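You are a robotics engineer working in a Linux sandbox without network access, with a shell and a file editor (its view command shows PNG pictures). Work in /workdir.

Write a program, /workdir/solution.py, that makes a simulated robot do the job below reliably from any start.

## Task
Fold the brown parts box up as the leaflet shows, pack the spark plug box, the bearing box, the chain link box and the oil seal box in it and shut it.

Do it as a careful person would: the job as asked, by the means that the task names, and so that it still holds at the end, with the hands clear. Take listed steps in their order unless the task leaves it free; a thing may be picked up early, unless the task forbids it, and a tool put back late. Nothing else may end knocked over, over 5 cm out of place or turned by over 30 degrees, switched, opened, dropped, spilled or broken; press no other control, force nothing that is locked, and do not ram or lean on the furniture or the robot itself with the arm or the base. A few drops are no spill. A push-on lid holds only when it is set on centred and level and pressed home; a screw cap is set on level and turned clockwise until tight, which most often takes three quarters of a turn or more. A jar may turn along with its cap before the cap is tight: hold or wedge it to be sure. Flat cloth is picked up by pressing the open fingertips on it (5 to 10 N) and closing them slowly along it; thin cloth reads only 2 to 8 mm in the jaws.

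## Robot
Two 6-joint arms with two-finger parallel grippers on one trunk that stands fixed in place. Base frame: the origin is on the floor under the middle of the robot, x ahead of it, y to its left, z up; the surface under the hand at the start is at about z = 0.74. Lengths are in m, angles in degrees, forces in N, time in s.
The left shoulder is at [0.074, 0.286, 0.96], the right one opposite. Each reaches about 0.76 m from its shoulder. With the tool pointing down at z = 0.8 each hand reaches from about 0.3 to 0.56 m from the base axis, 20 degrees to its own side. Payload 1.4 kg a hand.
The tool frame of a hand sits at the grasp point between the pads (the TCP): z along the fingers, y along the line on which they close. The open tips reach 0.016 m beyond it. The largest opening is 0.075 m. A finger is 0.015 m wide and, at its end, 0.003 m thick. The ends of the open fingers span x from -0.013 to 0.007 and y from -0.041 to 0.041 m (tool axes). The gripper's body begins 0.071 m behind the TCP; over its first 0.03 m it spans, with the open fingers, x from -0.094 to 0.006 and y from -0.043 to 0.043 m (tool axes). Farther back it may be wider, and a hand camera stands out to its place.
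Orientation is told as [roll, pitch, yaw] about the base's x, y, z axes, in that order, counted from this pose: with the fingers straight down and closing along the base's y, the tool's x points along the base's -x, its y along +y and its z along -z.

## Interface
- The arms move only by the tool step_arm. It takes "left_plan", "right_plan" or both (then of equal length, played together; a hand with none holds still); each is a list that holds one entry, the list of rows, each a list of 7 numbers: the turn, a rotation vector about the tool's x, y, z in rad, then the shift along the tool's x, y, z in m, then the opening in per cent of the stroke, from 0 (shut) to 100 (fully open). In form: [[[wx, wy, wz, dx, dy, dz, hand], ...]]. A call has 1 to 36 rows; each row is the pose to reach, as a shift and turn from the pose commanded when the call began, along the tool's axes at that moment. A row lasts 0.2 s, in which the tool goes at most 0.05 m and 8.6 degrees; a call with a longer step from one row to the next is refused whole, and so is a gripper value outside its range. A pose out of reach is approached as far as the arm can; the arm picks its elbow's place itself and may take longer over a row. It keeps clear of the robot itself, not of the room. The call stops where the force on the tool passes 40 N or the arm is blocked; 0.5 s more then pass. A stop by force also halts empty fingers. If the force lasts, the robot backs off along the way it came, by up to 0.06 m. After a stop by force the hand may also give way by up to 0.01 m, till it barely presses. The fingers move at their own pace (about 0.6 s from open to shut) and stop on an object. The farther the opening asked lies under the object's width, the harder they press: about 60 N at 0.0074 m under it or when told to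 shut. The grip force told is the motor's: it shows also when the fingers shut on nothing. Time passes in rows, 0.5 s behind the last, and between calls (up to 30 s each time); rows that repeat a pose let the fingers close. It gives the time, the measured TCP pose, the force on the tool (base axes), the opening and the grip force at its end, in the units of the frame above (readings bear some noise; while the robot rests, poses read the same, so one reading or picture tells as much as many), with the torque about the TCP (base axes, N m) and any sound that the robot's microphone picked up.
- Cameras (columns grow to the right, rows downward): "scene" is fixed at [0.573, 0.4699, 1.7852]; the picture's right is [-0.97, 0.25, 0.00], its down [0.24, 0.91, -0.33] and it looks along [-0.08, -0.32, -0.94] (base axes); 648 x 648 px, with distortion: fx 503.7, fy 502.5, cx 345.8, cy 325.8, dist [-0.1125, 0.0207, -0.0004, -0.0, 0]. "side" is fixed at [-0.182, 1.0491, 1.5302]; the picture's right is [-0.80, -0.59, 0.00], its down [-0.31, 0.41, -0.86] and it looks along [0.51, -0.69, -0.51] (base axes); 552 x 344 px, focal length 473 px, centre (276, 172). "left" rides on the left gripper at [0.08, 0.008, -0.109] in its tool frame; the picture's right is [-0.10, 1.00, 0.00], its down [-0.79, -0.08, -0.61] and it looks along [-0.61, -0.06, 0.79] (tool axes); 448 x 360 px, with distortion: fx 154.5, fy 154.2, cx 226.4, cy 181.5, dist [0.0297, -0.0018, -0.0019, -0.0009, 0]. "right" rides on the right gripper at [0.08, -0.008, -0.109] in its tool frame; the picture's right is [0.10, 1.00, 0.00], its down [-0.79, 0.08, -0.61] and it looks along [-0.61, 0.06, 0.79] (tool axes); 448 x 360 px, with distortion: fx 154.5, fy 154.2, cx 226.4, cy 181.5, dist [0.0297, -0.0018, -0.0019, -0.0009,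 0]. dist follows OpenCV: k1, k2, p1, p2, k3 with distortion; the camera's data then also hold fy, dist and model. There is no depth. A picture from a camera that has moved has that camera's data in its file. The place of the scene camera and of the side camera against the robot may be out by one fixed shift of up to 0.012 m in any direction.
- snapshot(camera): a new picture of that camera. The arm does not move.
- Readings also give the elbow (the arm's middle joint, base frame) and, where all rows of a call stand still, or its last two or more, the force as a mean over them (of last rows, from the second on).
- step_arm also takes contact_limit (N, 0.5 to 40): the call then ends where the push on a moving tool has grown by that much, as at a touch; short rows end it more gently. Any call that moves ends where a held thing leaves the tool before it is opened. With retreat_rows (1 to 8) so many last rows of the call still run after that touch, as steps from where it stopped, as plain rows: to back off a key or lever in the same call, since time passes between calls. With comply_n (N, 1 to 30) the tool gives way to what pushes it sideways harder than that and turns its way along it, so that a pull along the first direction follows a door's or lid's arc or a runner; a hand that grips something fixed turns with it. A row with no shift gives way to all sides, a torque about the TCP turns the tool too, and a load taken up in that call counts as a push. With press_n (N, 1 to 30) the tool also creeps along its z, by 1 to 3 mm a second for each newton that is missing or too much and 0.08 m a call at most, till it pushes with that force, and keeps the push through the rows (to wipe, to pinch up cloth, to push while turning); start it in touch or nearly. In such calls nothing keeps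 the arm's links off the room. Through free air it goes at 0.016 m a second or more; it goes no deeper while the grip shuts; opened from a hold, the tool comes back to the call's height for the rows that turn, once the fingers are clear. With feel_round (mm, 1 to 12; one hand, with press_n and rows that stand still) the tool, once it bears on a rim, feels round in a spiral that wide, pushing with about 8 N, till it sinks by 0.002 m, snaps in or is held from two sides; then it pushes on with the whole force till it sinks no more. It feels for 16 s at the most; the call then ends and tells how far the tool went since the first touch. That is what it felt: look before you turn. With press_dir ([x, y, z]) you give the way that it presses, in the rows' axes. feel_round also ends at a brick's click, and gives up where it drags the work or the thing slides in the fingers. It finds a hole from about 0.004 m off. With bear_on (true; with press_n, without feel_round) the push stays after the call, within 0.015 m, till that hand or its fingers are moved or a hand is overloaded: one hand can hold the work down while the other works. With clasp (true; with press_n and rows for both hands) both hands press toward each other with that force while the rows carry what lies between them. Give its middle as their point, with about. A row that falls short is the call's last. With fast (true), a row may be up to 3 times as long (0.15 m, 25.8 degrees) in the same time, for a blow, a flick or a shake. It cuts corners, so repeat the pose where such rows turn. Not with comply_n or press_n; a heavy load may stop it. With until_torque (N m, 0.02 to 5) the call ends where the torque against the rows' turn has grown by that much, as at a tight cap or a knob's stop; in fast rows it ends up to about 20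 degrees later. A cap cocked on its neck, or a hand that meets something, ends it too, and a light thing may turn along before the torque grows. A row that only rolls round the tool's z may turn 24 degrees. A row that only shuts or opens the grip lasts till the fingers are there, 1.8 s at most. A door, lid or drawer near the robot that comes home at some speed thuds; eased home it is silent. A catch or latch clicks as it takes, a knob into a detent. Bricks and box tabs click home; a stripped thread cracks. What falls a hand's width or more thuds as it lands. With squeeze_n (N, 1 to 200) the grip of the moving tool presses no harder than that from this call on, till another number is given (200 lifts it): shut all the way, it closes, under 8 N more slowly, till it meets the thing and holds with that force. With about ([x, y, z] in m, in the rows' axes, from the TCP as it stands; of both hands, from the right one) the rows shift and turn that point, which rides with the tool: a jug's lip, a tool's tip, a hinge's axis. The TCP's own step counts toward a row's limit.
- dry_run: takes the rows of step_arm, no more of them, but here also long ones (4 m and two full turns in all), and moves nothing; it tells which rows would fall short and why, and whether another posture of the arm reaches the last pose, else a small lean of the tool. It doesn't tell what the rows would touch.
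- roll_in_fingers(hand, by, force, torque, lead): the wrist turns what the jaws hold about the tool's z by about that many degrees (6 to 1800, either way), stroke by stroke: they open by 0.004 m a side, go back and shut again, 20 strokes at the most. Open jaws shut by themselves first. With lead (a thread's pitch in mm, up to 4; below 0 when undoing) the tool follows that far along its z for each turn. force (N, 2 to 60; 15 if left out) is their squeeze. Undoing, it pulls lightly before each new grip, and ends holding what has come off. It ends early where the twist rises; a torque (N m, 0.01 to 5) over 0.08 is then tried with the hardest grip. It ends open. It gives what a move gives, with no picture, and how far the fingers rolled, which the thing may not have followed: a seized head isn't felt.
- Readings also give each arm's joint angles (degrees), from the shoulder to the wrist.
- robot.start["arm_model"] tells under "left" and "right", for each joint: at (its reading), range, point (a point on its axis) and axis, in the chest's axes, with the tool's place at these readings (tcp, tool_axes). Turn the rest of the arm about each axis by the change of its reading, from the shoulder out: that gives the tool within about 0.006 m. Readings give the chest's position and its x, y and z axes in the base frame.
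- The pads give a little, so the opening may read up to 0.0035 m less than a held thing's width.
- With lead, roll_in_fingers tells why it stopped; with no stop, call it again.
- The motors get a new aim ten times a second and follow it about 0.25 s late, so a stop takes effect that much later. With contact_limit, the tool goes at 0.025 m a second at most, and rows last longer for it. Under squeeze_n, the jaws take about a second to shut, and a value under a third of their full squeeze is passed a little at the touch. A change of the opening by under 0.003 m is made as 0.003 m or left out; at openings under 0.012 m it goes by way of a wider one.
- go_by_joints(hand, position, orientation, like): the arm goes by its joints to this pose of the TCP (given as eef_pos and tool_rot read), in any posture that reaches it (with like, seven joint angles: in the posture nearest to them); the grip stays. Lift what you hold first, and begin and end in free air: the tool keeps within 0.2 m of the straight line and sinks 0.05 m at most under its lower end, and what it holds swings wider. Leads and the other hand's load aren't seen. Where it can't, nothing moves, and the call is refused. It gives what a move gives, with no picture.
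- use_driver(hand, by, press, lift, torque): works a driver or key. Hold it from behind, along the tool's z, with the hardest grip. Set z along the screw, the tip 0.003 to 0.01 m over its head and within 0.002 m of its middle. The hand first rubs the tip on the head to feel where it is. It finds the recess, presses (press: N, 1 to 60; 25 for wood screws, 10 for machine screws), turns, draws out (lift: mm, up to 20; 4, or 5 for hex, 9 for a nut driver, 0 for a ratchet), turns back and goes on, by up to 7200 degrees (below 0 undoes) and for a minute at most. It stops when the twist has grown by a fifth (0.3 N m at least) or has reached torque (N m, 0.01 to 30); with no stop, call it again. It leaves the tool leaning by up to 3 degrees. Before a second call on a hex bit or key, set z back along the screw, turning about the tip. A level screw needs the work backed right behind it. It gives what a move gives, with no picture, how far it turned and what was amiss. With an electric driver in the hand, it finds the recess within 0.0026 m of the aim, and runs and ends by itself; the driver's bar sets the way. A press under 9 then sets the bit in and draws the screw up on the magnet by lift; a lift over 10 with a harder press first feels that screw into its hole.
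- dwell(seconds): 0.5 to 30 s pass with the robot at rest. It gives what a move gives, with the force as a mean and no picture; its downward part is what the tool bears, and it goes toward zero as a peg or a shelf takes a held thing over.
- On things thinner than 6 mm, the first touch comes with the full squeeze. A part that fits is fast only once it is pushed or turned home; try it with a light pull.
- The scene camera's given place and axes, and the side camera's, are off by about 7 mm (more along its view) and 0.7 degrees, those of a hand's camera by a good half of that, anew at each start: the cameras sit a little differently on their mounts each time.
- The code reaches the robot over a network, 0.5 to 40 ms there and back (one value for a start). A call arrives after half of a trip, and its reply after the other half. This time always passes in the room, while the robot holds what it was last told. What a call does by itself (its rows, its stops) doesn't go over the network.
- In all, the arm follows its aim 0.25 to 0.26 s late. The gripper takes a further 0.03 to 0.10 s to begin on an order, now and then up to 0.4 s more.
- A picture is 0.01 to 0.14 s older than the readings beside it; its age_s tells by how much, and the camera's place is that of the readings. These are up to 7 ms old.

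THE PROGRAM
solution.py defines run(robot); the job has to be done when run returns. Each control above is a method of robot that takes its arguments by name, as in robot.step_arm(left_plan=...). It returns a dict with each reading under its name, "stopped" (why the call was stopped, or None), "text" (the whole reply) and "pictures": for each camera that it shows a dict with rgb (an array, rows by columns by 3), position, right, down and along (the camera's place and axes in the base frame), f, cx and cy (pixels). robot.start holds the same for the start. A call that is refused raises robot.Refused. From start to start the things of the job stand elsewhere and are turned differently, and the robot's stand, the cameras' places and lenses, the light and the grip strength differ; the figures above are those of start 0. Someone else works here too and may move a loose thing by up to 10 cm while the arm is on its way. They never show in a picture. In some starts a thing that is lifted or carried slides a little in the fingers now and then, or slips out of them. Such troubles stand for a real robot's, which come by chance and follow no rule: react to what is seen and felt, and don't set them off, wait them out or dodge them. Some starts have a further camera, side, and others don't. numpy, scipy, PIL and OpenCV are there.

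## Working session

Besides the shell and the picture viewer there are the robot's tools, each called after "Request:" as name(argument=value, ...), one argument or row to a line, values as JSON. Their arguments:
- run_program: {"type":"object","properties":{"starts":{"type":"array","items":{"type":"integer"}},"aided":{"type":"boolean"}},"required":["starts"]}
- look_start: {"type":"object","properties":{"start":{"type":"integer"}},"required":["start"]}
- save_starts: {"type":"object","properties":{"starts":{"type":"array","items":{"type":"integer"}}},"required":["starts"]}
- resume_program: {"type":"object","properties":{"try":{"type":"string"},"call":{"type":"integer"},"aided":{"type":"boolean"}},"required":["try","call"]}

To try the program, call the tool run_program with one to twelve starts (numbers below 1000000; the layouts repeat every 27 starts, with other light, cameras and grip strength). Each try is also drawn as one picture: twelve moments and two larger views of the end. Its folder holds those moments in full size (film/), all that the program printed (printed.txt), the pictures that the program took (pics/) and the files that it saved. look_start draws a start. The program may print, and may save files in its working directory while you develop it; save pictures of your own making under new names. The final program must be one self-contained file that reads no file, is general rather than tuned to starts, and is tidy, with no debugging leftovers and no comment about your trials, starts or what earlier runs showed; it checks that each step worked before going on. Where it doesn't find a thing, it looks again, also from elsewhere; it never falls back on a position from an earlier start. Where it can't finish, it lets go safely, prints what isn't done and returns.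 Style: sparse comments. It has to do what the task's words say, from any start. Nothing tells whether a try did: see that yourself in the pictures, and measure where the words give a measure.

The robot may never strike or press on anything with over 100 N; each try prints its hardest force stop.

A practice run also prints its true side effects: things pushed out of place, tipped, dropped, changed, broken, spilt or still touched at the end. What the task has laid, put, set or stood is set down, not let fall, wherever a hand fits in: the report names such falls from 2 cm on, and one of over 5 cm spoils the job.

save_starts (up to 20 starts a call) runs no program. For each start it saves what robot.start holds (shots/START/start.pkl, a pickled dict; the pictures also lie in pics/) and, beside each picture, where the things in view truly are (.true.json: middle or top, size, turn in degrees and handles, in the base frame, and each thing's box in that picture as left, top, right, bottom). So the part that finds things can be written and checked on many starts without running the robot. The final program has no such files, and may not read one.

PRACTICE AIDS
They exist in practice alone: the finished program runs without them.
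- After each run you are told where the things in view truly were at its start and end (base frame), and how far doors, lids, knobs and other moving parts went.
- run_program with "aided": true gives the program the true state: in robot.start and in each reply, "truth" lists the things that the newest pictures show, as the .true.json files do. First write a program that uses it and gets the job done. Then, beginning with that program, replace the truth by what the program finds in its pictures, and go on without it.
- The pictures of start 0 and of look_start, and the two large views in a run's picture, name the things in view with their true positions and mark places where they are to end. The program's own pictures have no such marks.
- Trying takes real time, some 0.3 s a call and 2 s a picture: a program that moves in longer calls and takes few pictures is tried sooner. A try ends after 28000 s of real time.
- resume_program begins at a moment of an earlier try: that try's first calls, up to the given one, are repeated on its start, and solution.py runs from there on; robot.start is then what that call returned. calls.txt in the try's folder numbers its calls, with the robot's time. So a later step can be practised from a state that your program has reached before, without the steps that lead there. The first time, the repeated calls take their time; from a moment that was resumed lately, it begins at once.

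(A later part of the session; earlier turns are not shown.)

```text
truly, at the start (base frame, m): brown parts box middle [0.405, 0.166, 0.741], turned -83.0 degrees; spark plug box middle [0.407, -0.184, 0.76], turned -62.0 degrees; brown parts box inside top [0.407, 0.166, 0.743], turned -83.0 degrees; bearing box middle [0.447, -0.259, 0.758], turned -62.0 degrees; chain link box middle [0.509, -0.129, 0.758], turned -62.0 degrees; oil seal box middle [0.549, -0.204, 0.757], turned -62.0 degrees; brown parts box front wall middle [0.309, 0.154, 0.741], turned to -0.0 degrees (shut 90.0, open 0.0); brown parts box wall top middle [0.28, 0.15, 0.741], turned to -0.0 degrees (shut 90.0, open 0.0); brown parts box right front ear middle [0.324, 0.033, 0.741], turned to -0.0 degrees (shut 90.0, open 0.0); brown parts box inner wall middle [0.252, 0.146, 0.741], turned to -0.0 degrees (shut 90.0, open 0.0); brown parts box right side middle [0.421, 0.045, 0.741], turned to 0.0 degrees (shut 90.0, open 0.0); brown parts box left front ear middle [0.293, 0.275, 0.741], turned to -0.0 degrees (shut 90.0, open 0.0); brown parts box left side middle [0.389, 0.287, 0.741], turned to 0.0 degrees (shut 90.0, open 0.0); brown parts box back wall middle [0.502, 0.179, 0.741], turned to -0.0 degrees (shut 90.0, open 0.0); brown parts box right back ear middle [0.517, 0.058, 0.741], turned to 0.0 degrees (shut 90.0, open 0.0); order board middle [0.479, -0.196, 0.744], turned -62.0 degrees
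truly, at the end (base frame, m): brown parts box middle [0.405, 0.166, 0.741], turned -83.0 degrees; spark plug box middle [0.407, -0.184, 0.76], turned -62.0 degrees; brown parts box inside top [0.407, 0.166, 0.743], turned -83.0 degrees; bearing box middle [0.447, -0.259, 0.758], turned -62.0 degrees; chain link box middle [0.509, -0.129, 0.758], turned -62.0 degrees; oil seal box middle [0.549, -0.204, 0.757], turned -62.0 degrees; brown parts box left front ear middle [0.293, 0.275, 0.741], turned to -0.0 degrees (shut 90.0, open 0.0); brown parts box left side middle [0.389, 0.287, 0.741], turned to 0.0 degrees (shut 90.0, open 0.0); brown parts box inner wall middle [0.252, 0.146, 0.741], turned to -0.0 degrees (shut 90.0, open 0.0); brown parts box wall top middle [0.28, 0.15, 0.741], turned to -0.0 degrees (shut 90.0, open 0.0); brown parts box front wall middle [0.309, 0.154, 0.741], turned to -0.0 degrees (shut 90.0, open 0.0); brown parts box left back ear middle [0.485, 0.3, 0.741], turned to 0.0 degrees (shut 90.0, open 0.0); order board middle [0.479, -0.196, 0.744], turned -62.0 degrees; brown parts box back wall middle [0.502, 0.179, 0.741], turned to -0.0 degrees (shut 90.0, open 0.0); brown parts box right front ear middle [0.324, 0.033, 0.741], turned to -0.0 degrees (shut 90.0, open 0.0); brown parts box left lid wing middle [0.582, 0.301, 0.741], turned to 0.0 degrees (shut 90.0, open 0.0)
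truly, parts that move: brown parts box front wall turns from 90 (shut) to 0 (open) degrees: -0 at the start, -0 to -0 on the way, -0 at the end; brown parts box wall top turns from 90 (shut) to 0 (open) degrees: -0 at the start, -0 to -0 on the way, -0 at the end; brown parts box right front ear turns from 90 (shut) to 0 (open) degrees: -0 at the start, -0 to -0 on the way, -0 at the end; brown parts box inner wall turns from 90 (shut) to 0 (open) degrees: -0 at the start, -0 to -0 on the way, -0 at the end; brown parts box right side turns from 90 (shut) to 0 (open) degrees: 0 at the start, 0 to 0 on the way, 0 at the end; brown parts box left front ear turns from 90 (shut) to 0 (open) degrees: -0 at the start, -0 to -0 on the way, -0 at the end; brown parts box left side turns from 90 (shut) to 0 (open) degrees: 0 at the start, 0 to 0 on the way, 0 at the end; brown parts box back wall turns from 90 (shut) to 0 (open) degrees: -0 at the start, -0 to -0 on the way, -0 at the end
find the blank: the blank wasn't seen well, or has moved
find the blank: the blank wasn't seen well, or has moved
find the blank: the blank wasn't seen well, or has moved
find the blank: the blank wasn't seen well, or has moved
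find the blank: the blank wasn't seen well, or has moved
Not done: find the blank; lay the blank ready; fold the left side; fold the right side; fold the left front ear; fold the right front ear; lock the front wall; press the front wall home; fold the left back ear; fold the right back ear; raise the back wall; pack the bearing box; pack the spark plug box; pack the chain link box; pack the oil seal box; fold the left wing; fold the right wing; fold the flap; shut the lid

start 180: the program ran to its end; ended at 841 s after 509 calls; force stops 0; side effects: none; picture: runs/116_start180/film.png
truly, at the start (base frame, m): brown parts box middle [0.52, 0.133, 0.741], turned 4.0 degrees; spark plug box middle [0.479, -0.33, 0.76], turned -18.0 degrees; brown parts box inside top [0.52, 0.135, 0.743], turned 4.0 degrees; bearing box middle [0.56, -0.356, 0.758], turned -18.0 degrees; chain link box middle [0.514, -0.22, 0.758], turned -18.0 degrees; oil seal box middle [0.595, -0.246, 0.757], turned -18.0 degrees; brown parts box left front ear middle [0.406, 0.027, 0.741], turned to -0.0 degrees (shut 90.0, open 0.0); brown parts box left side middle [0.398, 0.124, 0.741], turned to 0.0 degrees (shut 90.0, open 0.0); order board middle [0.539, -0.289, 0.744], turned -18.0 degrees; brown parts box left back ear middle [0.391, 0.221, 0.741], turned to 0.0 degrees (shut 90.0, open 0.0); brown parts box front wall middle [0.528, 0.036, 0.741], turned to -0.0 degrees (shut 90.0, open 0.0); brown parts box wall top middle [0.53, 0.008, 0.741], turned to -0.0 degrees (shut 90.0, open 0.0); brown parts box inner wall middle [0.532, -0.021, 0.741], turned to -0.0 degrees (shut 90.0, open 0.0); brown parts box left lid wing middle [0.395, 0.317, 0.741], turned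 to 0.0 degrees (shut 90.0, open 0.0); brown parts box back wall middle [0.513, 0.23, 0.741], turned to -0.0 degrees (shut 90.0, open 0.0); brown parts box lid middle [0.506, 0.322, 0.741], turned to 0.0 degrees (shut 90.0, open 0.0)
truly, at the end (base frame, m): brown parts box middle [0.382, 0.007, 0.741], turned -88.0 degrees; spark plug box middle [0.352, 0.038, 0.754], turned 2.0 degrees; brown parts box inside top [0.383, 0.007, 0.743], turned -88.0 degrees; bearing box middle [0.404, 0.053, 0.752], turned 92.0 degrees; chain link box middle [0.424, -0.004, 0.752], turned 2.0 degrees; oil seal box middle [0.367, -0.042, 0.751], turned 2.0 degrees; brown parts box left side middle [0.378, 0.104, 0.767], turned to 90.1 degrees (shut 90.0, open 0.0); brown parts box left lid wing middle [0.383, 0.098, 0.77], turned to 94.5 degrees (shut 90.0, open 0.0); brown parts box left front ear middle [0.311, 0.072, 0.767], turned to 89.6 degrees (shut 90.0, open 0.0); brown parts box right front ear middle [0.316, -0.062, 0.766], turned to 89.6 degrees (shut 90.0, open 0.0); brown parts box right side middle [0.385, -0.089, 0.767], turned to 91.5 degrees (shut 90.0, open 0.0); brown parts box right lid wing middle [0.39, -0.083, 0.77], turned to 94.3 degrees (shut 90.0, open 0.0); order board middle [0.539, -0.289, 0.744], turned -18.0 degrees; brown parts box wall top middle [0.313, 0.004, 0.792], turned to 91.3 degrees (shut 90.0, open 0.0); brown parts box left back ear middle [0.447, 0.078, 0.767], turned to 89.5 degrees (shut 90.0, open 0.0); brown parts box front wall middle [0.31, 0.004, 0.767], turned to 89.4 degrees (shut 90.0, open 0.0)
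truly, parts that move: brown parts box left front ear turns from 90 (shut) to 0 (open) degrees: -0 at the start, -78.3 to 155.7 on the way, 89.6 at the end; brown parts box left side turns from 90 (shut) to 0 (open) degrees: 0 at the start, 0 to 161 on the way, 90.1 at the end; brown parts box left back ear turns from 90 (shut) to 0 (open) degrees: 0 at the start, -78.3 to 158.8 on the way, 89.5 at the end; brown parts box front wall turns from 90 (shut) to 0 (open) degrees: -0 at the start, -0.1 to 90.6 on the way, 89.4 at the end; brown parts box wall top turns from 90 (shut) to 0 (open) degrees: -0 at the start, -0 to 98.1 on the way, 91.3 at the end; brown parts box inner wall turns from 90 (shut) to 0 (open) degrees: -0 at the start, -0 to 109.3 on the way, 87.9 at the end; brown parts box left lid wing turns from 90 (shut) to 0 (open) degrees: 0 at the start, 0 to 172 on the way, 94.5 at the end; brown parts box back wall turns from 90 (shut) to 0 (open) degrees: -0 at the start, -1.1 to 90.5 on the way, 87.7 at the end

start 181: the program ran to its end; ended at 767 s after 447 calls; force stops 0; side effects: none; picture: runs/116_start181/film.png
truly, at the start (base frame, m): brown parts box middle [0.424, 0.046, 0.741], turned -104.0 degrees; spark plug box middle [0.445, -0.265, 0.76], turned -101.0 degrees; brown parts box inside top [0.426, 0.045, 0.743], turned -104.0 degrees; bearing box middle [0.43, -0.349, 0.758], turned -101.0 degrees; chain link box middle [0.559, -0.286, 0.758], turned -101.0 degrees; oil seal box middle [0.544, -0.37, 0.757], turned -101.0 degrees; brown parts box right front ear middle [0.3, -0.049, 0.741], turned to -0.0 degrees (shut 90.0, open 0.0); brown parts box inner wall middle [0.274, 0.083, 0.741], turned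 to -0.0 degrees (shut 90.0, open 0.0); brown parts box wall top middle [0.302, 0.076, 0.741], turned to -0.0 degrees (shut 90.0, open 0.0); brown parts box front wall middle [0.33, 0.069, 0.741], turned to -0.0 degrees (shut 90.0, open 0.0); brown parts box right side middle [0.395, -0.073, 0.741], turned to 0.0 degrees (shut 90.0, open 0.0); brown parts box left front ear middle [0.359, 0.188, 0.741], turned to -0.0 degrees (shut 90.0, open 0.0); brown parts box left side middle [0.454, 0.164, 0.741], turned to 0.0 degrees (shut 90.0, open 0.0); brown parts box right back ear middle [0.489, -0.096, 0.741], turned to 0.0 degrees (shut 90.0, open 0.0); brown parts box back wall middle [0.519, 0.022, 0.741], turned to -0.0 degrees (shut 90.0, open 0.0); order board middle [0.494, -0.32, 0.744], turned -101.0 degrees
truly, at the end (base frame, m): brown parts box middle [0.348, 0.012, 0.741], turned -83.0 degrees; spark plug box middle [0.313, 0.046, 0.754], turned 7.0 degrees; brown parts box inside top [0.35, 0.012, 0.743], turned -83.0 degrees; chain link box middle [0.385, 0.005, 0.752], turned 8.0 degrees; oil seal box middle [0.337, -0.035, 0.751], turned 7.0 degrees; brown parts box left side middle [0.335, 0.107, 0.767], turned to 90.0 degrees (shut 90.0, open 0.0); brown parts box left lid wing middle [0.341, 0.102, 0.77], turned to 93.7 degrees (shut 90.0, open 0.0); brown parts box left front ear middle [0.271, 0.07, 0.767], turned to 89.6 degrees (shut 90.0, open 0.0); order board middle [0.494, -0.32, 0.744], turned -101.0 degrees; brown parts box right front ear middle [0.289, -0.063, 0.766], turned to 89.6 degrees (shut 90.0, open 0.0); brown parts box right side middle [0.36, -0.083, 0.767], turned to 91.5 degrees (shut 90.0, open 0.0); brown parts box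 right lid wing middle [0.364, -0.077, 0.77], turned to 94.7 degrees (shut 90.0, open 0.0); brown parts box left back ear middle [0.407, 0.088, 0.767], turned to 89.5 degrees (shut 90.0, open 0.0); brown parts box wall top middle [0.28, 0.003, 0.792], turned to 94.3 degrees (shut 90.0, open 0.0); brown parts box lid middle [0.355, 0.013, 0.789], turned to 95.1 degrees (shut 90.0, open 0.0); brown parts box front wall middle [0.277, 0.002, 0.767], turned to 89.5 degrees (shut 90.0, open 0.0)
truly, parts that move: brown parts box right front ear turns from 90 (shut) to 0 (open) degrees: -0 at the start, -78.9 to 149.5 on the way, 89.6 at the end; brown parts box inner wall turns from 90 (shut) to 0 (open) degrees: -0 at the start, -0 to 110 on the way, 84.9 at the end; brown parts box wall top turns from 90 (shut) to 0 (open) degrees: -0 at the start, -0 to 98.2 on the way, 94.3 at the end; brown parts box front wall turns from 90 (shut) to 0 (open) degrees: -0 at the start, -0 to 90.6 on the way, 89.5 at the end; brown parts box right side turns from 90 (shut) to 0 (open) degrees: 0 at the start, 0 to 161.3 on the way, 91.5 at the end; brown parts box left front ear turns from 90 (shut) to 0 (open) degrees: -0 at the start, -78.1 to 158.9 on the way, 89.6 at the end; brown parts box left side turns from 90 (shut) to 0 (open) degrees: 0 at the start, 0 to 161 on the way, 90 at the end; brown parts box right back ear turns from 90 (shut) to 0 (open) degrees: 0 at the start, -78.9 to 155.6 on the way, 89.5 at the end

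start 182: the program ran to its end; ended at 867 s after 507 calls; force stops 0; side effects: none; picture: runs/116_start182/film.png
truly, at the start (base frame, m): brown parts box middle [0.475, 0.203, 0.741], turned -5.0 degrees; spark plug box middle [0.504, -0.107, 0.76], turned 160.0 degrees; brown parts box inside top [0.475, 0.205, 0.743], turned -5.0 degrees; bearing box middle [0.424, -0.078, 0.758], turned 160.0 degrees; chain link box middle [0.465, -0.216, 0.758], turned 160.0 degrees; oil seal box middle [0.385, -0.187, 0.757], turned 160.0 degrees; brown parts box left front ear middle [0.345, 0.116, 0.741], turned to -0.0 degrees (shut 90.0, open 0.0); brown parts box left side middle [0.353, 0.213, 0.741], turned to 0.0 degrees (shut 90.0, open 0.0); order board middle [0.442, -0.146, 0.744], turned 160.0 degrees; brown parts box left back ear middle [0.361, 0.31, 0.741], turned to 0.0 degrees (shut 90.0, open 0.0); brown parts box front wall middle [0.467, 0.106, 0.741], turned to -0.0 degrees (shut 90.0, open 0.0); brown parts box wall top middle [0.464, 0.077, 0.741], turned to -0.0 degrees (shut 90.0, open 0.0); brown parts box inner wall middle [0.462, 0.049, 0.741], turned to -0.0 degrees (shut 90.0, open 0.0); brown parts box back wall middle [0.483, 0.3, 0.741], turned to -0.0 degrees (shut 90.0, open 0.0); brown parts box left lid wing middle [0.38, 0.404, 0.741], turned to 0.0 degrees (shut 90.0, open 0.0); brown parts box right front ear middle [0.588, 0.096, 0.741], turned to -0.0 degrees (shut 90.0, open 0.0)
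truly, at the end (base frame, m): brown parts box middle [0.35, 0.115, 0.741], turned -88.0 degrees; spark plug box middle [0.317, 0.142, 0.754], turned -178.0 degrees; brown parts box inside top [0.352, 0.115, 0.743], turned -88.0 degrees; bearing box middle [0.371, 0.164, 0.752], turned -87.0 degrees; oil seal box middle [0.333, 0.061, 0.751], turned -177.0 degrees; brown parts box left front ear middle [0.279, 0.18, 0.767], turned to 89.6 degrees (shut 90.0, open 0.0); brown parts box left side middle [0.347, 0.212, 0.767], turned to 89.9 degrees (shut 90.0, open 0.0); brown parts box left lid wing middle [0.352, 0.206, 0.77], turned to 94.2 degrees (shut 90.0, open 0.0); brown parts box wall top middle [0.282, 0.113, 0.792], turned to 92.5 degrees (shut 90.0, open 0.0); brown parts box front wall middle [0.278, 0.113, 0.767], turned to 89.5 degrees (shut 90.0, open 0.0); brown parts box inner wall middle [0.286, 0.113, 0.767], turned to 86.7 degrees (shut 90.0, open 0.0); brown parts box lid flap middle [0.29, 0.113, 0.765], turned to 84.7 degrees (shut 90.0, open 0.0); brown parts box left back ear middle [0.416, 0.186, 0.767], turned to 89.5 degrees (shut 90.0, open 0.0); brown parts box lid middle [0.357, 0.116, 0.789], turned to 95.0 degrees (shut 90.0, open 0.0); brown parts box back wall middle [0.423, 0.118, 0.767], turned to 87.7 degrees (shut 90.0, open 0.0); brown parts box right front ear middle [0.284, 0.046, 0.766], turned to 89.6 degrees (shut 90.0, open 0.0)
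truly, parts that move: brown parts box left front ear turns from 90 (shut) to 0 (open) degrees: -0 at the start, -78.9 to 156.2 on the way, 89.6 at the end; brown parts box left side turns from 90 (shut) to 0 (open) degrees: 0 at the start, 0 to 161.4 on the way, 89.9 at the end; brown parts box left back ear turns from 90 (shut) to 0 (open) degrees: 0 at the start, -78.9 to 158.1 on the way, 89.5 at the end; brown parts box front wall turns from 90 (shut) to 0 (open) degrees: -0 at the start, -0.1 to 90.6 on the way, 89.5 at the end; brown parts box wall top turns from 90 (shut) to 0 (open) degrees: -0 at the start, -0 to 98.1 on the way, 92.5 at the end; brown parts box inner wall turns from 90 (shut) to 0 (open) degrees: -0 at the start, -0 to 110.3 on the way, 86.7 at the end; brown parts box back wall turns from 90 (shut) to 0 (open) degrees: -0 at the start, -1.1 to 90.5 on the way, 87.7 at the end; brown parts box left lid wing turns from 90 (shut) to 0 (open) degrees: 0 at the start, 0 to 172 on the way, 94.2 at the end
```

```bash
cd /workdir; python dev/ends.py 116; cp /tmp/m.png /tmp/a.png; python dev/sp.py 116_start179 left,right,scene 1 30 4 100 60 548 420 1; cat dev/re_cal.py; cat dev/re_mount.py; sed -n '/^def finger_points/,$p' src/d_eye.py
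```

```text
10
import sys,glob,re,json,pickle,os,io
sys.path.insert(0,os.environ.get('SRC','/workdir/src'))
from j_run import *
np.set_printoptions(precision=1,suppress=True,linewidth=200)
def load(f):
    d=json.load(open(f[:-4]+'.json')); d['rgb']=cv2.imread(f)[...,::-1].copy(); d['n']=os.path.basename(f)[:-4]; return d
def blocks(run):
    fs=[f for f in sorted(glob.glob(f'/workdir/runs/{run}/pics/*.png')) if '000_' not in f and 'side' not in f]
    code=''.join(re.search(r'_(\w)\w+\.png',os.path.basename(f))[1] for f in fs)
    return [(fs[m.start()-1],fs[m.start(1):m.end(1)],fs[m.start(2):m.end(2)],fs[m.end()]) for m in re.finditer(r'(?<=s)(l{2,})(r{2,})(?=s)',code)],fs[0]
class Mock(Job):
    class robot: pass
    def __init__(s,run):
        s.robot.start=pickle.load(open(f'/workdir/shots/{run.split("start")[1]}/start.pkl','rb')); s.out=[]
        super().__init__(s.robot)
    def park(s,*sides,**k):
        for j in sides: a=s.arms[j]; a.q=a.solve(vec(240,-j*350,950),AHEAD@hand(j,0,0,20))[0]; a.settle()
    def free(s,j,way): return bool(s.queue[j])
    def travel(s,j,way):
        a=s.arms[j]; s.cur=load(s.queue[j].pop(0)); T=camera_pose(s.cur)@inv(a.told_mount)
        o,sh=a.offset,a.shift; a.offset,a.shift=np.zeros(6),np.zeros(3); a.low-=4; a.high+=4
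        a.q,m,e=a.solve(apply(T,TIP),T[:3,:3]); a.q,m,e=a.solve(apply(T,TIP),T[:3,:3],TIP,a.q); a.offset,a.shift=o,sh; a.low+=4; a.high-=4; a.width=75.2; a.settle()
        if m>1 or e>0.7: s.out.append(f'  ik {m:.1f} {e:.1f}')
    def call(s,c,camera): return {'pictures':{camera:load(s.scenes.pop(0)) if camera=='scene' else s.cur}}
    def picture(s,side=None,data=None):
        s.lastpic=super().picture(side,data); return s.lastpic
    def sight(s,side,*k):
        r=super().sight(side,*k); p=s.lastpic
        c=Edges(p,frames_of(s.B,s.angles)).find(2)
        s.log.append((side,s.arms[side].q,inv(s.B)@p.T,f'{p.data["n"]:10s} {"ok" if r else "--"} n={len(c):3d} clear={c.mean():.2f} change {p.change.round().astype(int)}',p))
        return r
    def block(s,b,views):
        s.scenes=[b[0],b[3]]; s.queue={LEFT:list(b[1]),RIGHT:list(b[2])}; s.log=[]
        try: s.calibrate(views); ok='ok'
        except Failed as e: ok='FAILED'
        res=[]
        for j,q,cam,t,p in s.log:
            a=s.arms[j]; E=inv(pose(None,a.shift)@a.fk(q+a.offset))@s.B@cam@inv(a.mount)
            p.T=pose(None,a.shift)@a.fk(q+a.offset)@a.mount; c=Edges(p,frames_of(s.B,s.angles)).find(2)
            res.append((norm(rotvec(E[:3,:3])),norm(apply(E,TIP)-TIP),' ok ' in t,c.mean()))
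            s.out.append(f'   {t:75s} res {res[-1][0]:.1f}deg {res[-1][1]:.0f}mm   final clear {c.mean():.2f}')
        tips=[]
        for j,a in s.arms.items():
            q=a.solve(vec(430,100-j*60,760),AHEAD@hand(j,20,10))[0]; tips.append(apply(a.jacobian(q)[0],TIP)-apply(a.fk(q),TIP))
        s.out.append(f'  calib {ok} '+' '.join(f'{a.offset} {a.shift.round()}' for a in s.arms.values())+f' tips {tips[0].round()} {tips[1].round()} box {place_of(s.B)}')
        return ok,res,tips
def replay(run):
    bs,first=blocks(run); j=Mock(run); R=[]
    for i,b in enumerate(bs):
        j.park(*BOTH); short=len(b[1])<4 and len(b[2])<4
        j.scenes=[b[0]]; p=j.picture(); j.find_blank(p)
        if short: j.fit_scene(p,j.B)
        R.append(j.block(b,VIEWS[:3] if short else VIEWS))
    return run,j.out,R
if __name__=='__main__':
    from multiprocessing import Pool
    runs=[os.path.basename(d) for a in sys.argv[1:] for d in sorted(glob.glob(f'/workdir/runs/{a}*'))]
    out=Pool(os.cpu_count()).map(replay,runs,1); pickle.dump(out,open(os.environ.get('OUT','/tmp/cal.pkl'),'wb'))
    for run,o,R in out: print(run); print('\n'.join(o))
from re_cal import *
def quality(T,shots):
    c=[]
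    for data,o in shots:
        p=Picture(data,T,None); pts,out,al=finger_edges(o); px,n=p.normals(pts,out,al); offs,st=p.steps(px,n,2); off,cl=best_peak(offs,-st[...,SHADE]); c.append(cl)
    return np.mean(np.concatenate(c)>0.55)
def draw(T,data,o,told):
    im=cv2.resize(data['rgb'][120:300,60:390,::-1],None,fx=2.5,fy=2.5,interpolation=cv2.INTER_CUBIC)
    for M,col in ((told,(255,0,0)),(T,(0,255,0))):
        for u in Picture(data,M,None).project(finger_edges(o)[0]): cv2.circle(im,tuple(((u-(60,120)+.5)*2.5).astype(int).tolist()),1,col,-1)
    return im
if __name__=='__main__':
    ims=[]
    runs=[os.path.basename(d) for a in sys.argv[1:] for d in sorted(glob.glob(f'/workdir/runs/{a}*'))]
    for run in runs:
        st=pickle.load(open(f'/workdir/shots/{run.split("start")[1]}/start.pkl','rb')); bs,_=blocks(run)
        for j in BOTH:
            a=Arm(st,j); o=f'{run} {a.name:5s}'
            for b,k in ((bs[0],1),(bs[0],3),(bs[-1],6)):
                shots=[(load(f),75.2) for f in b[1+(j>0)][:k]]; T=fit_mount(a.told_mount,shots); D=inv(a.told_mount)@T; q=quality(T,shots)
                o+=f' | {rotvec(D[:3,:3])} {D[:3,3]} {q:.2f}'
            print(o)
            if q<0.6 or len(runs)<3: ims.append(draw(T,*shots[0],a.told_mount))
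    if ims: ims+=[ims[0]*0]*(len(ims)%2); cv2.imwrite('/tmp/m.png',np.vstack([np.hstack(ims[i:i+2]) for i in range(0,len(ims),2)]))
def finger_points(opening, sides=(-1, 1)):
    z = np.arange(16, -72, -2.0)
    thick, rear = np.interp(-z, [-16, 0, 20, 38, 55, 71], [1.4, 3.9, 8.7, 16, 26, 26]), np.maximum(z - 19, -70)
    return np.vstack([np.c_[x + 0 * z, s * (opening / 2 + y) + 0 * z, z]
                      for s in sides for x in (8, rear, (8 + rear) / 2) for y in (0, thick)])


def corners(low, high):
    return np.array(list(itertools.product(*zip(low, high))), float)


def along_outline(outline, step):
    """Points along an anticlockwise outline, and the outward direction at each."""
    points, outward = [], []
    for a, b in zip(np.array(outline, float), np.roll(outline, -1, 0)):
        n, (dx, dy) = int(norm(b - a) / step), unit(b - a)
        points += [(*(a + (k + 0.5) / n * (b - a)), 0) for k in range(n)]
        outward += [(dy, -dx, 0)] * n
    return np.array(points), np.array(outward)


class Picture:
    """A picture with the believed pose of its camera, which may be out by slack (degrees, mm) about pivot."""

    def __init__(self, data, T, slack, pivot=None):
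        self.data, self.slack, self.pivot = data, slack, T[:3, 3] if pivot is None else pivot
        self.T, self.believed, self.change, self.cast = T, T, np.zeros(6), 0
        self.contents, self.showing = [], 0
        self.focal, self.centre = vec(data["f"], data.get("fy", data["f"])), vec(data["cx"], data["cy"])
        self.dist = data.get("dist", np.zeros(5))
        self.rgb = cv2.GaussianBlur(data["rgb"].astype("f4"), (0, 0), 0.7)
        total = self.rgb.sum(-1) + 30
        self.warmth = (self.rgb[..., 0] - self.rgb[..., 2]) / total / 0.03
        self.tones = np.dstack([self.warmth, total / cv2.GaussianBlur(total, (0, 0), 6) / 0.12])
        self.robot = np.full(total.shape, 1e6, "f4")
        self.robot[:3] = self.robot[-3:] = self.robot[:, :3] = self.robot[:, -3:] = 0

    def project(self, points, T=None):
        c = apply(inv(self.T if T is None else T), points)
        x, y = np.moveaxis(c[..., :2] / np.maximum(c[..., 2:], 1), -1, 0)
        k1, k2, p1, p2, k3 = self.dist
        r = np.minimum(x * x + y * y, 4)
        s = 1 + r * (k1 + r * (k2 + r * k3))
        return self.centre + self.focal * np.stack([x * s + 2 * p1 * x * y + p2 * (r + 2 * x * x),
                                                    y * s + p1 * (r + 2 * y * y) + 2 * p2 * x * y], -1)

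    def rays(self, pixels):
        lens = np.array([[self.focal[0], 0, self.centre[0]], [0, self.focal[1], self.centre[1]], [0, 0, 1]])
        flat = cv2.undistortPoints(np.asarray(pixels, float).reshape(-1, 1, 2), lens, vec(*self.dist))[:, 0]
        return unit(np.c_[flat, np.ones(len(flat))]) @ self.T[:3, :3].T

    def on_plane(self, pixels, z):
        rays = self.rays(pixels)
        return self.T[:3, 3] + rays * (z - self.T[2, 3]) / np.minimum(rays[:, 2:], -1e-3)

    def correct(self, change):
        self.change = change
        self.T = pose(None, self.pivot) @ nudge(change) @ pose(None, -self.pivot) @ self.believed

    def shift_by(self, D):
        D = D @ self.T @ inv(self.believed)
        self.correct(np.r_[rotvec(D[:3, :3]), apply(D, self.pivot) - self.pivot])

    def at(self, image, pixels):
        u, v = np.moveaxis(np.clip(pixels + 0.5, 0, np.array(image.shape[1::-1]) - 1).astype(int), -1, 0)
        return image[v, u]

    def hide_spheres(self, spheres):
        height, width = self.robot.shape
        grid = np.dstack(np.meshgrid(np.arange(1.5, width, 4), np.arange(1.5, height, 4)))
        centres, radii = spheres[:, :3] - self.T[:3, 3], spheres[:, 3] + 8
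        far = self.rays(grid) @ centres.T
        far = np.where((far > 0) & (norm(centres) ** 2 - far ** 2 < radii ** 2), far - radii - 20, 1e6).min(1)
        self.robot = np.minimum(self.robot, cv2.resize(far.astype("f4").reshape(grid.shape[:2]), (width, height), interpolation=cv2.INTER_NEAREST))

    def hide_hull(self, points):
        hull = cv2.convexHull(self.project(points).clip(-2000, 2000).astype("i4"))
        cv2.fillConvexPoly(self.robot, hull, 0)
        cv2.polylines(self.robot, [hull], True, 0, 7)

    def normals(self, points, outward, along):
        pixels = self.project(points)
        normal = unit(self.project(points + along) - pixels)[:, ::-1] * (1, -1)
        return pixels, normal * np.sign(((self.project(points + outward) - pixels) * normal).sum(1))[:, None]

    def steps(self, pixels, normal, reach):
        """How each tone falls across an edge, for every half pixel that the edge may lie off its place."""
        offsets = np.arange(-reach - 1, reach + 1.1, 0.5)
        grid = (pixels[:, None] + offsets[:, None] * normal[:, None]).astype("f4")
        side = 1.5 * (normal[:, None, ::-1] * (1, -1)).astype("f4")
        tones = sum(cv2.remap(self.tones, grid + k * side, None, cv2.INTER_LINEAR, borderMode=cv2.BORDER_REPLICATE)
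                    for k in (-1, 0, 1)) / 3
        return offsets[2:-2], (tones[:, :-4] - tones[:, 4:]) * (self.at(self.robot, grid[:, 2:-2]) > 0)[..., None]

    def search(self, tone, points, outward, along, middle, span, turn):
        """Where on the table an outline with a higher tone inside fits best, and how well, from 0 to 1."""
        x, y, yaw = middle
        for step, twist in ((12, 6), (4, 2), (1.5, 0.7)):
            blur = max(1, 0.55 * step * self.focal[0] / norm(self.T[:3, 3] - (x, y, TABLE)))
            fall = -2 * np.dstack(np.gradient(cv2.GaussianBlur(tone, (0, 0), 1))[::-1])
            fall *= ((self.robot > 1e5) / (norm(fall) + 1))[..., None]
            fall = cv2.GaussianBlur(fall, (0, 0), blur)
            ticks = [np.arange(-(s // step), s // step + 1) * step for s in np.broadcast_to(span, 2)]
            grid = np.array([(x + dx, y + dy, TABLE) for dx in ticks[0] for dy in ticks[1]])
            found = []
            for a in yaw + np.arange(-(turn // twist), turn // twist + 1) * twist:
                p, *directions = np.array([points, outward, along]) @ rot(Z, a).T
                normal = self.normals(p + (x, y, TABLE), *directions)[1]
                score = (self.at(fall, self.project(grid[:, None] + p)) * normal).sum(-1).mean(-1)
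                found.append((score.max(), *grid[score.argmax(), :2], a))
            (fit, x, y, yaw), span, turn = max(found), 1.2 * step, 1.2 * twist
        return flat_pose(x, y, yaw), fit


RIM_STEP = 7
RIMS = [along_outline(PANELS[name][3], RIM_STEP) for name in PANELS]
RIM_PANEL = np.concatenate([[i] * len(points) for i, (points, _) in enumerate(RIMS)])
RIM, RIM_OUT = np.vstack([points for points, _ in RIMS]) + MID * Z, np.vstack([out for _, out in RIMS])
BORDERS = np.array([np.resize(np.c_[out[:, :2], -(points * out).sum(1)][np.unique(out, True, axis=0)[1]], (6, 3))
                    for points, out in (along_outline(PANELS[name][3], 3) for name in PANELS)])


def frames_of(B, angles):
    return B @ np.array(list(fold(angles).values()))


def carry(frames, panel, points):
    return np.einsum("nij,nj->ni", frames[panel, :3, :3], points) + frames[panel, :3, 3]


def first_hit(frames, eye, targets):
    """The panel that each ray from the eye meets first, and how far off."""
    origin = np.einsum("kj,kji->ki", eye - frames[:, :3, 3], frames[:, :3, :3])
    rays = unit(targets - eye) @ frames[:, :3, :3]
    far = (MID - origin[:, 2:]) / (rays[..., 2] + 1e-9)
    hits = origin[:, None, :2] + far[..., None] * rays[..., :2]
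    inside = (hits @ BORDERS[..., :2].transpose(0, 2, 1) + BORDERS[:, None, :, 2] < 0).all(-1)
    far = np.where(inside & (far > 0), far, np.inf)
    return far.argmin(0), far.min(0)


def best_peak(offsets, steps):
    """For each row of steps, where its best peak lies and how clear it is, from 0 to 1."""
    steps = steps.clip(0)
    peak = np.pad((steps[:, 1:-1] >= steps[:, :-2]) & (steps[:, 1:-1] > steps[:, 2:]), ((0, 0), (1, 1)))
    clear = peak * steps / (1 + steps) * np.exp(-0.3 * (offsets / offsets[-1]) ** 2)
    i, k = np.arange(len(steps)), clear.argmax(1).clip(1, len(offsets) - 2)
    bend = np.maximum(2 * steps[i, k] - steps[i, k - 1] - steps[i, k + 1], 1e-6)
    return offsets[k] + (0.25 * (steps[i, k + 1] - steps[i, k - 1]) / bend).clip(-0.5, 0.5), clear[i, k]


class Edges:
    """The edges of the card that a picture should show, each with the step in tone expected across it."""

    def __init__(self, picture, frames, masked=True):
        self.picture, eye = picture, picture.T[:3, 3]
        points = carry(frames, RIM_PANEL, RIM)
        keep = picture.at(picture.robot, picture.project(points)) > (norm(points - eye) if masked else -1e3)
        panel, points = RIM_PANEL[keep], points[keep]
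        R, view, depth = frames[panel, :3, :3], unit(points - eye), norm(points - eye)
        out = np.einsum("nij,nj->ni", R, RIM_OUT[keep])
        along = cross(out, R[..., 2])
        aside = cross(along, view)
        slant = norm(aside)
        aside = unit(aside) * np.sign((aside * out).sum(1))[:, None]
        behind, far = first_hit(frames, eye, points + 5 * aside)
        faces = frames[:, :3, 2] * np.sign(((eye - frames[:, :3, 3]) * frames[:, :3, 2]).sum(1))[:, None]
        own, other, self.free = faces[panel], faces[behind], np.isinf(far)
        crease = ~self.free & (np.abs(far - depth) < 9)
        beside = eye + unit(points + 5 * aside - eye) * far.clip(0, 1e4)[:, None]
        level = ((own * other).sum(1) > 0.93) & (np.abs(((beside - points) * own).sum(1)) < 5)
        points += MID * (self.free[:, None] * own * np.sign((own * aside).sum(1))[:, None] + crease[:, None] * (own + other))
        keep = (first_hit(frames, eye, points)[1] > depth - 5) & (far > depth - 9) & ~level & (slant > 0.3)
        brighter = own[:, 2] - other[:, 2]
        self.sign = (np.sign(brighter) * (np.abs(brighter) > 0.4))[keep]
        self.panel, self.free, self.out, self.along = panel[keep], self.free[keep], aside[keep], along[keep]
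        self.points = points[keep]
        self.local = np.einsum("nj,nji->ni", self.points - frames[self.panel, :3, 3], R[keep])

    def find(self, reach):
        """Looks for each edge across its place; gives how clearly it shows, from 0 to 1."""
        if not len(self.points):
            self.target = self.normal = np.zeros((0, 2))
            self.clear = np.zeros(0)
            return self.clear
        pixels, self.normal = self.picture.normals(self.points, self.out, self.along)
        offsets, steps = self.picture.steps(pixels, self.normal, reach)
        sign = self.sign[:, None]
        shade = np.where(sign, sign * steps[..., SHADE], 0.7 * np.abs(steps[..., SHADE]))
        off, self.clear = best_peak(offsets, np.where(self.free[:, None], steps[..., WARMTH], shade))
        self.target = pixels + off[:, None] * self.normal
        return self.clear

    def misses(self, frames):
        pixels = self.picture.project(carry(frames, self.panel, self.local))
        return ((pixels - self.target) * self.normal).sum(1)

    def merit(self):
        """How well the picture bears the edges out; those that lie on one another there count once."""
        sights = self.points - self.picture.T[:3, 3]
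        overlap = (1 - cdist(unit(sights), unit(sights)) * norm(sights) / RIM_STEP).clip(0)
        return ((self.find(2) - 0.35) / overlap.sum(0)).sum()


def align(pictures, B, angles, slack=(0.001, 0.001), loose=None, reaches=(6, 3, 2)):
    """Fits the box's place, the loose hinges and the cameras' poses to the edges in the pictures."""
    loose = loose or {}
    scales = np.r_[slack[1], slack[1], slack[0], list(loose.values()), np.repeat([p.slack for p in pictures], 3)]

    def state(u):
        x = u * scales
        for picture, change in zip(pictures, x[3 + len(loose):].reshape(-1, 6)):
            picture.correct(change)
        return flat_pose(*place_of(B) + x[:3]), {**angles, **{name: angles[name] + d for name, d in zip(loose, x[3:])}}

    def misses(u):
        frames = frames_of(*state(u))
        return np.concatenate([e.misses(frames) for e in edges])

    u = np.concatenate([np.zeros(3 + len(loose)), *[picture.change for picture in pictures]]) / scales
    for reach in reaches:
        frames = frames_of(*state(u))
        edges = [Edges(picture, frames) for picture in pictures]
        trust = (np.concatenate([e.find(reach) for e in edges]) - 0.25).clip(0)
        miss = misses(u)
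        J = np.array([misses(u + 0.01 * d) - miss for d in np.eye(len(u))]).T / 0.01
        step = np.zeros(len(u))
        for width in np.geomspace(reach, max(0.7, reach / 4), 6):
            weight = 0.5 * trust / (1 + ((miss + J @ step) / width) ** 2) ** 2
            step = -np.linalg.solve(J.T * weight @ J + np.eye(len(u)), J.T * weight @ miss + u)
        u += step
    return state(u)


def finger_edges(opening):
    """Points on the fingers' outline as the hand's camera sees it, with the outward and the running direction."""
    outer = [(8.4, 1.35, 14), (8.5, 2.65, 8), (8.6, 3.9, 0), (8.7, 4.95, -6), (8.8, 5.85, -12), (8.9, 8.65, -20),
             (9, 12.35, -29), (9.1, 15.95, -38)]
    inner = [(-6.1, 0, 13), (-11.4, 0, 7), (-16.6, 0, 1), (-20.6, 0, -5), (-24.4, 0, -11), (-28.3, 0, -17), (-32.2, 0, -23)]
    rows = [((6, y, 17), Z, Y) for y in (0.9, 1.3)]
    for line, outward in ((outer, Y), (inner * int(opening > 40), -Y)):
        for a, b in zip(np.array(line), line[1:]):
            rows += [(a + t * (b - a), outward, unit(b - a)) for t in (0, 0.33, 0.66)]
    rows = np.array(rows) + [Y * opening / 2, 0 * Y, 0 * Y]
    return np.vstack([rows, rows * (1, -1, 1)]).transpose(1, 0, 2)


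def fit_mount(told, shots):
    """The camera's pose in the tool frame, from the fingers in its pictures; shots holds (data, opening)."""
    pictures = [(Picture(data, told, None), *finger_edges(opening)) for data, opening in shots]

    def seek(x, reach):
        for picture, points, outward, along in pictures:
            picture.T = told @ nudge(x)
            pixels, normal = picture.normals(points, outward, along)
            offsets, steps = picture.steps(pixels, normal, reach)
            off, clear = best_peak(offsets, -steps[..., SHADE])
            yield picture, points, pixels + off[:, None] * normal, normal, clear

    def misses(x, found):
        return np.concatenate([((picture.project(points, told @ nudge(x)) - target) * normal).sum(1) * (clear > 0.55)
                               for picture, points, target, normal, clear in found] + [x * (3, 3, 3, 0.08, 0.08, 0.08)])

    shifts = itertools.product(range(-20, 21, 4), range(-20, 21, 4), (-14, 0, 14))
    x = max((vec(0, 0, 0, *shift) for shift in shifts), key=lambda x: sum(clear.sum() for *_, clear in seek(x, 4)))
    for reach in (6, 4, 3, 2):
        x = least_squares(misses, x, loss="soft_l1", f_scale=0.4, args=[list(seek(x, reach))]).x
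    return told @ nudge(x)
```

View /tmp/a.png

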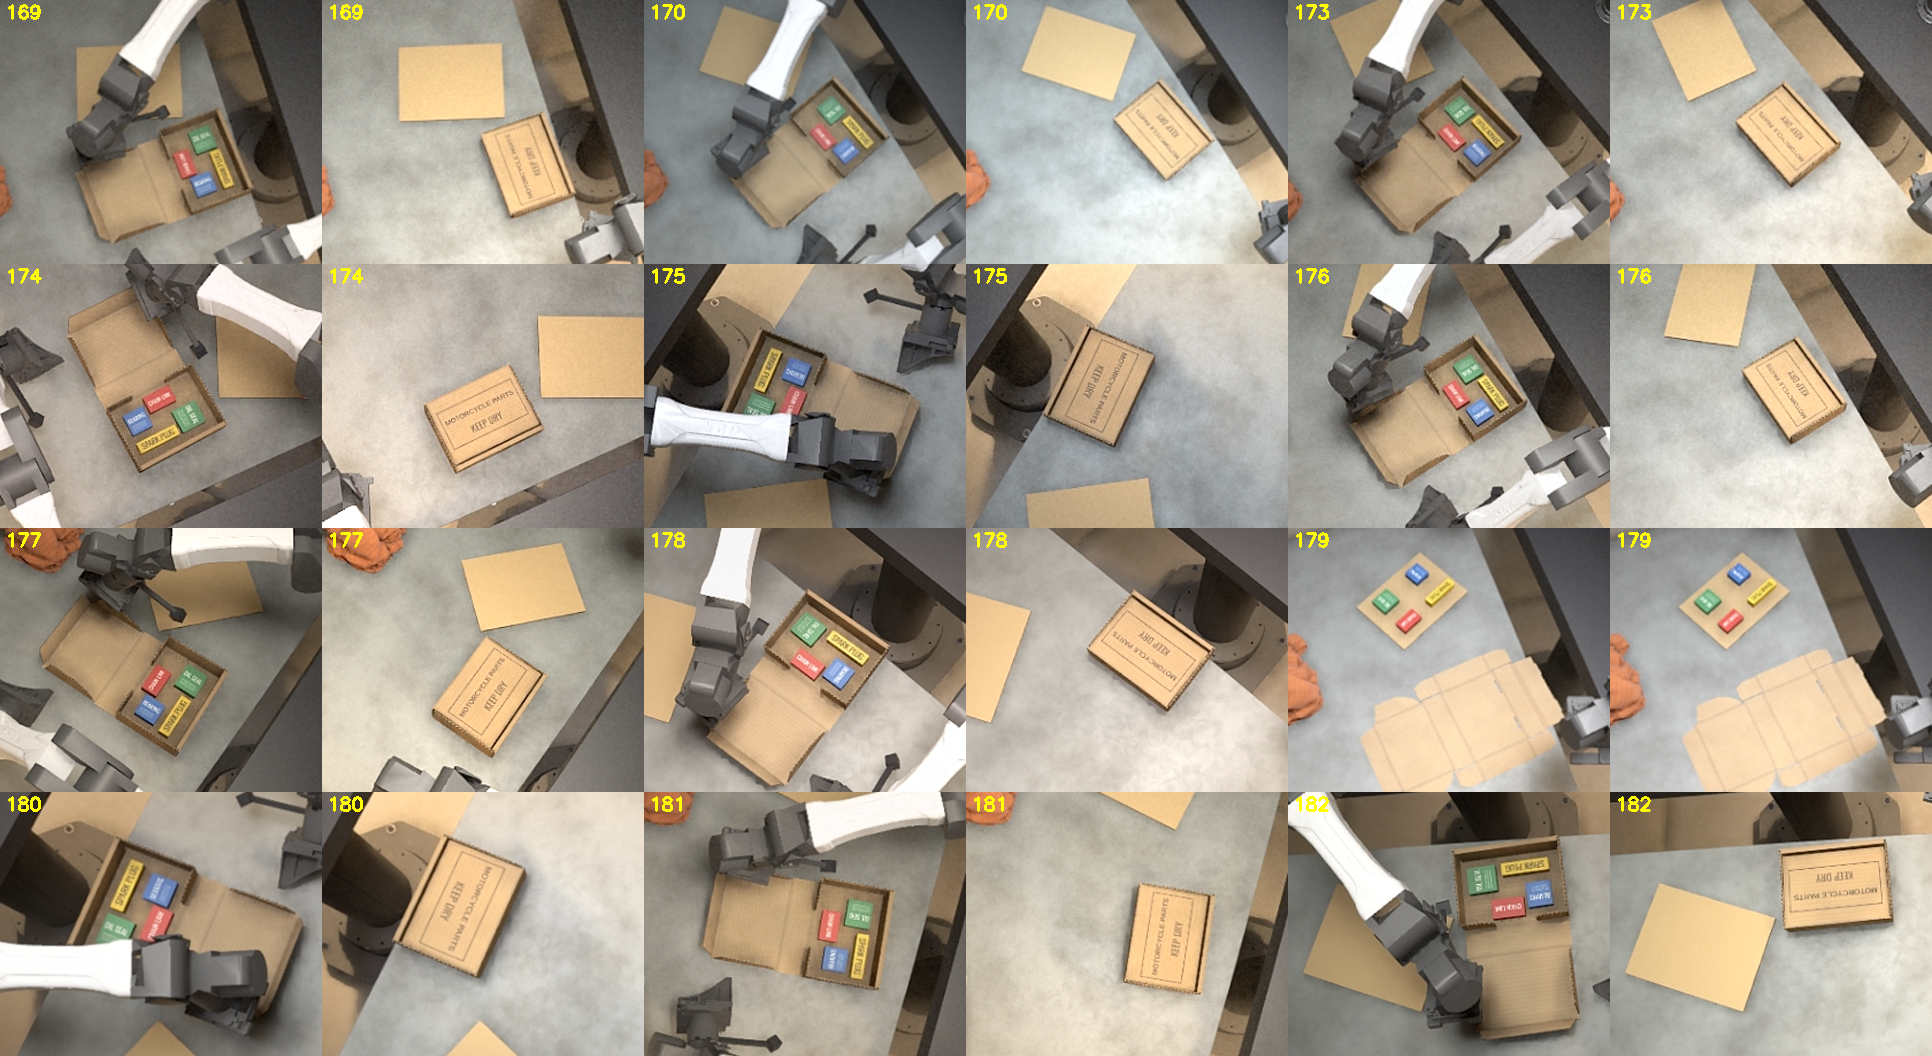

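View /tmp/m.png

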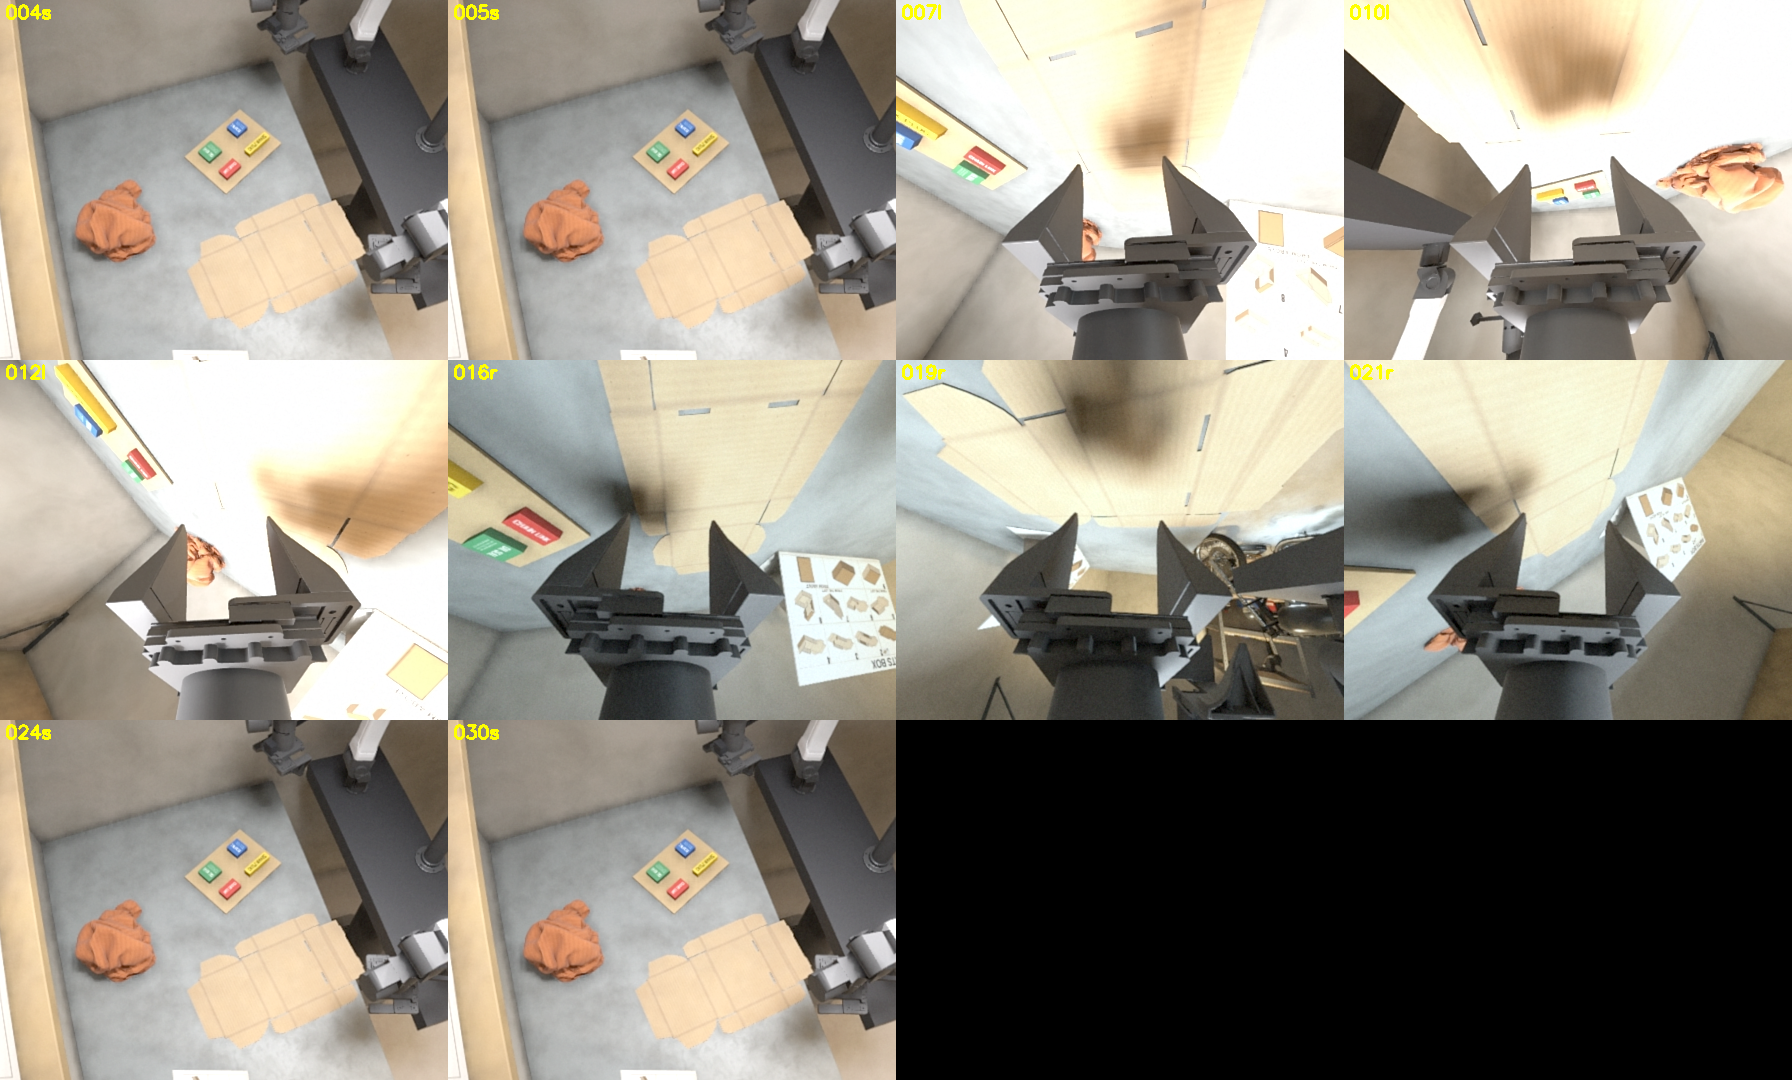

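Request:
save_starts(
  starts=[179],
)

```text
shots/179: start.pkl, pics/000_scene.true.json, pics/000_right.true.json, pics/000_left.true.json, pics/000_side.true.json
```

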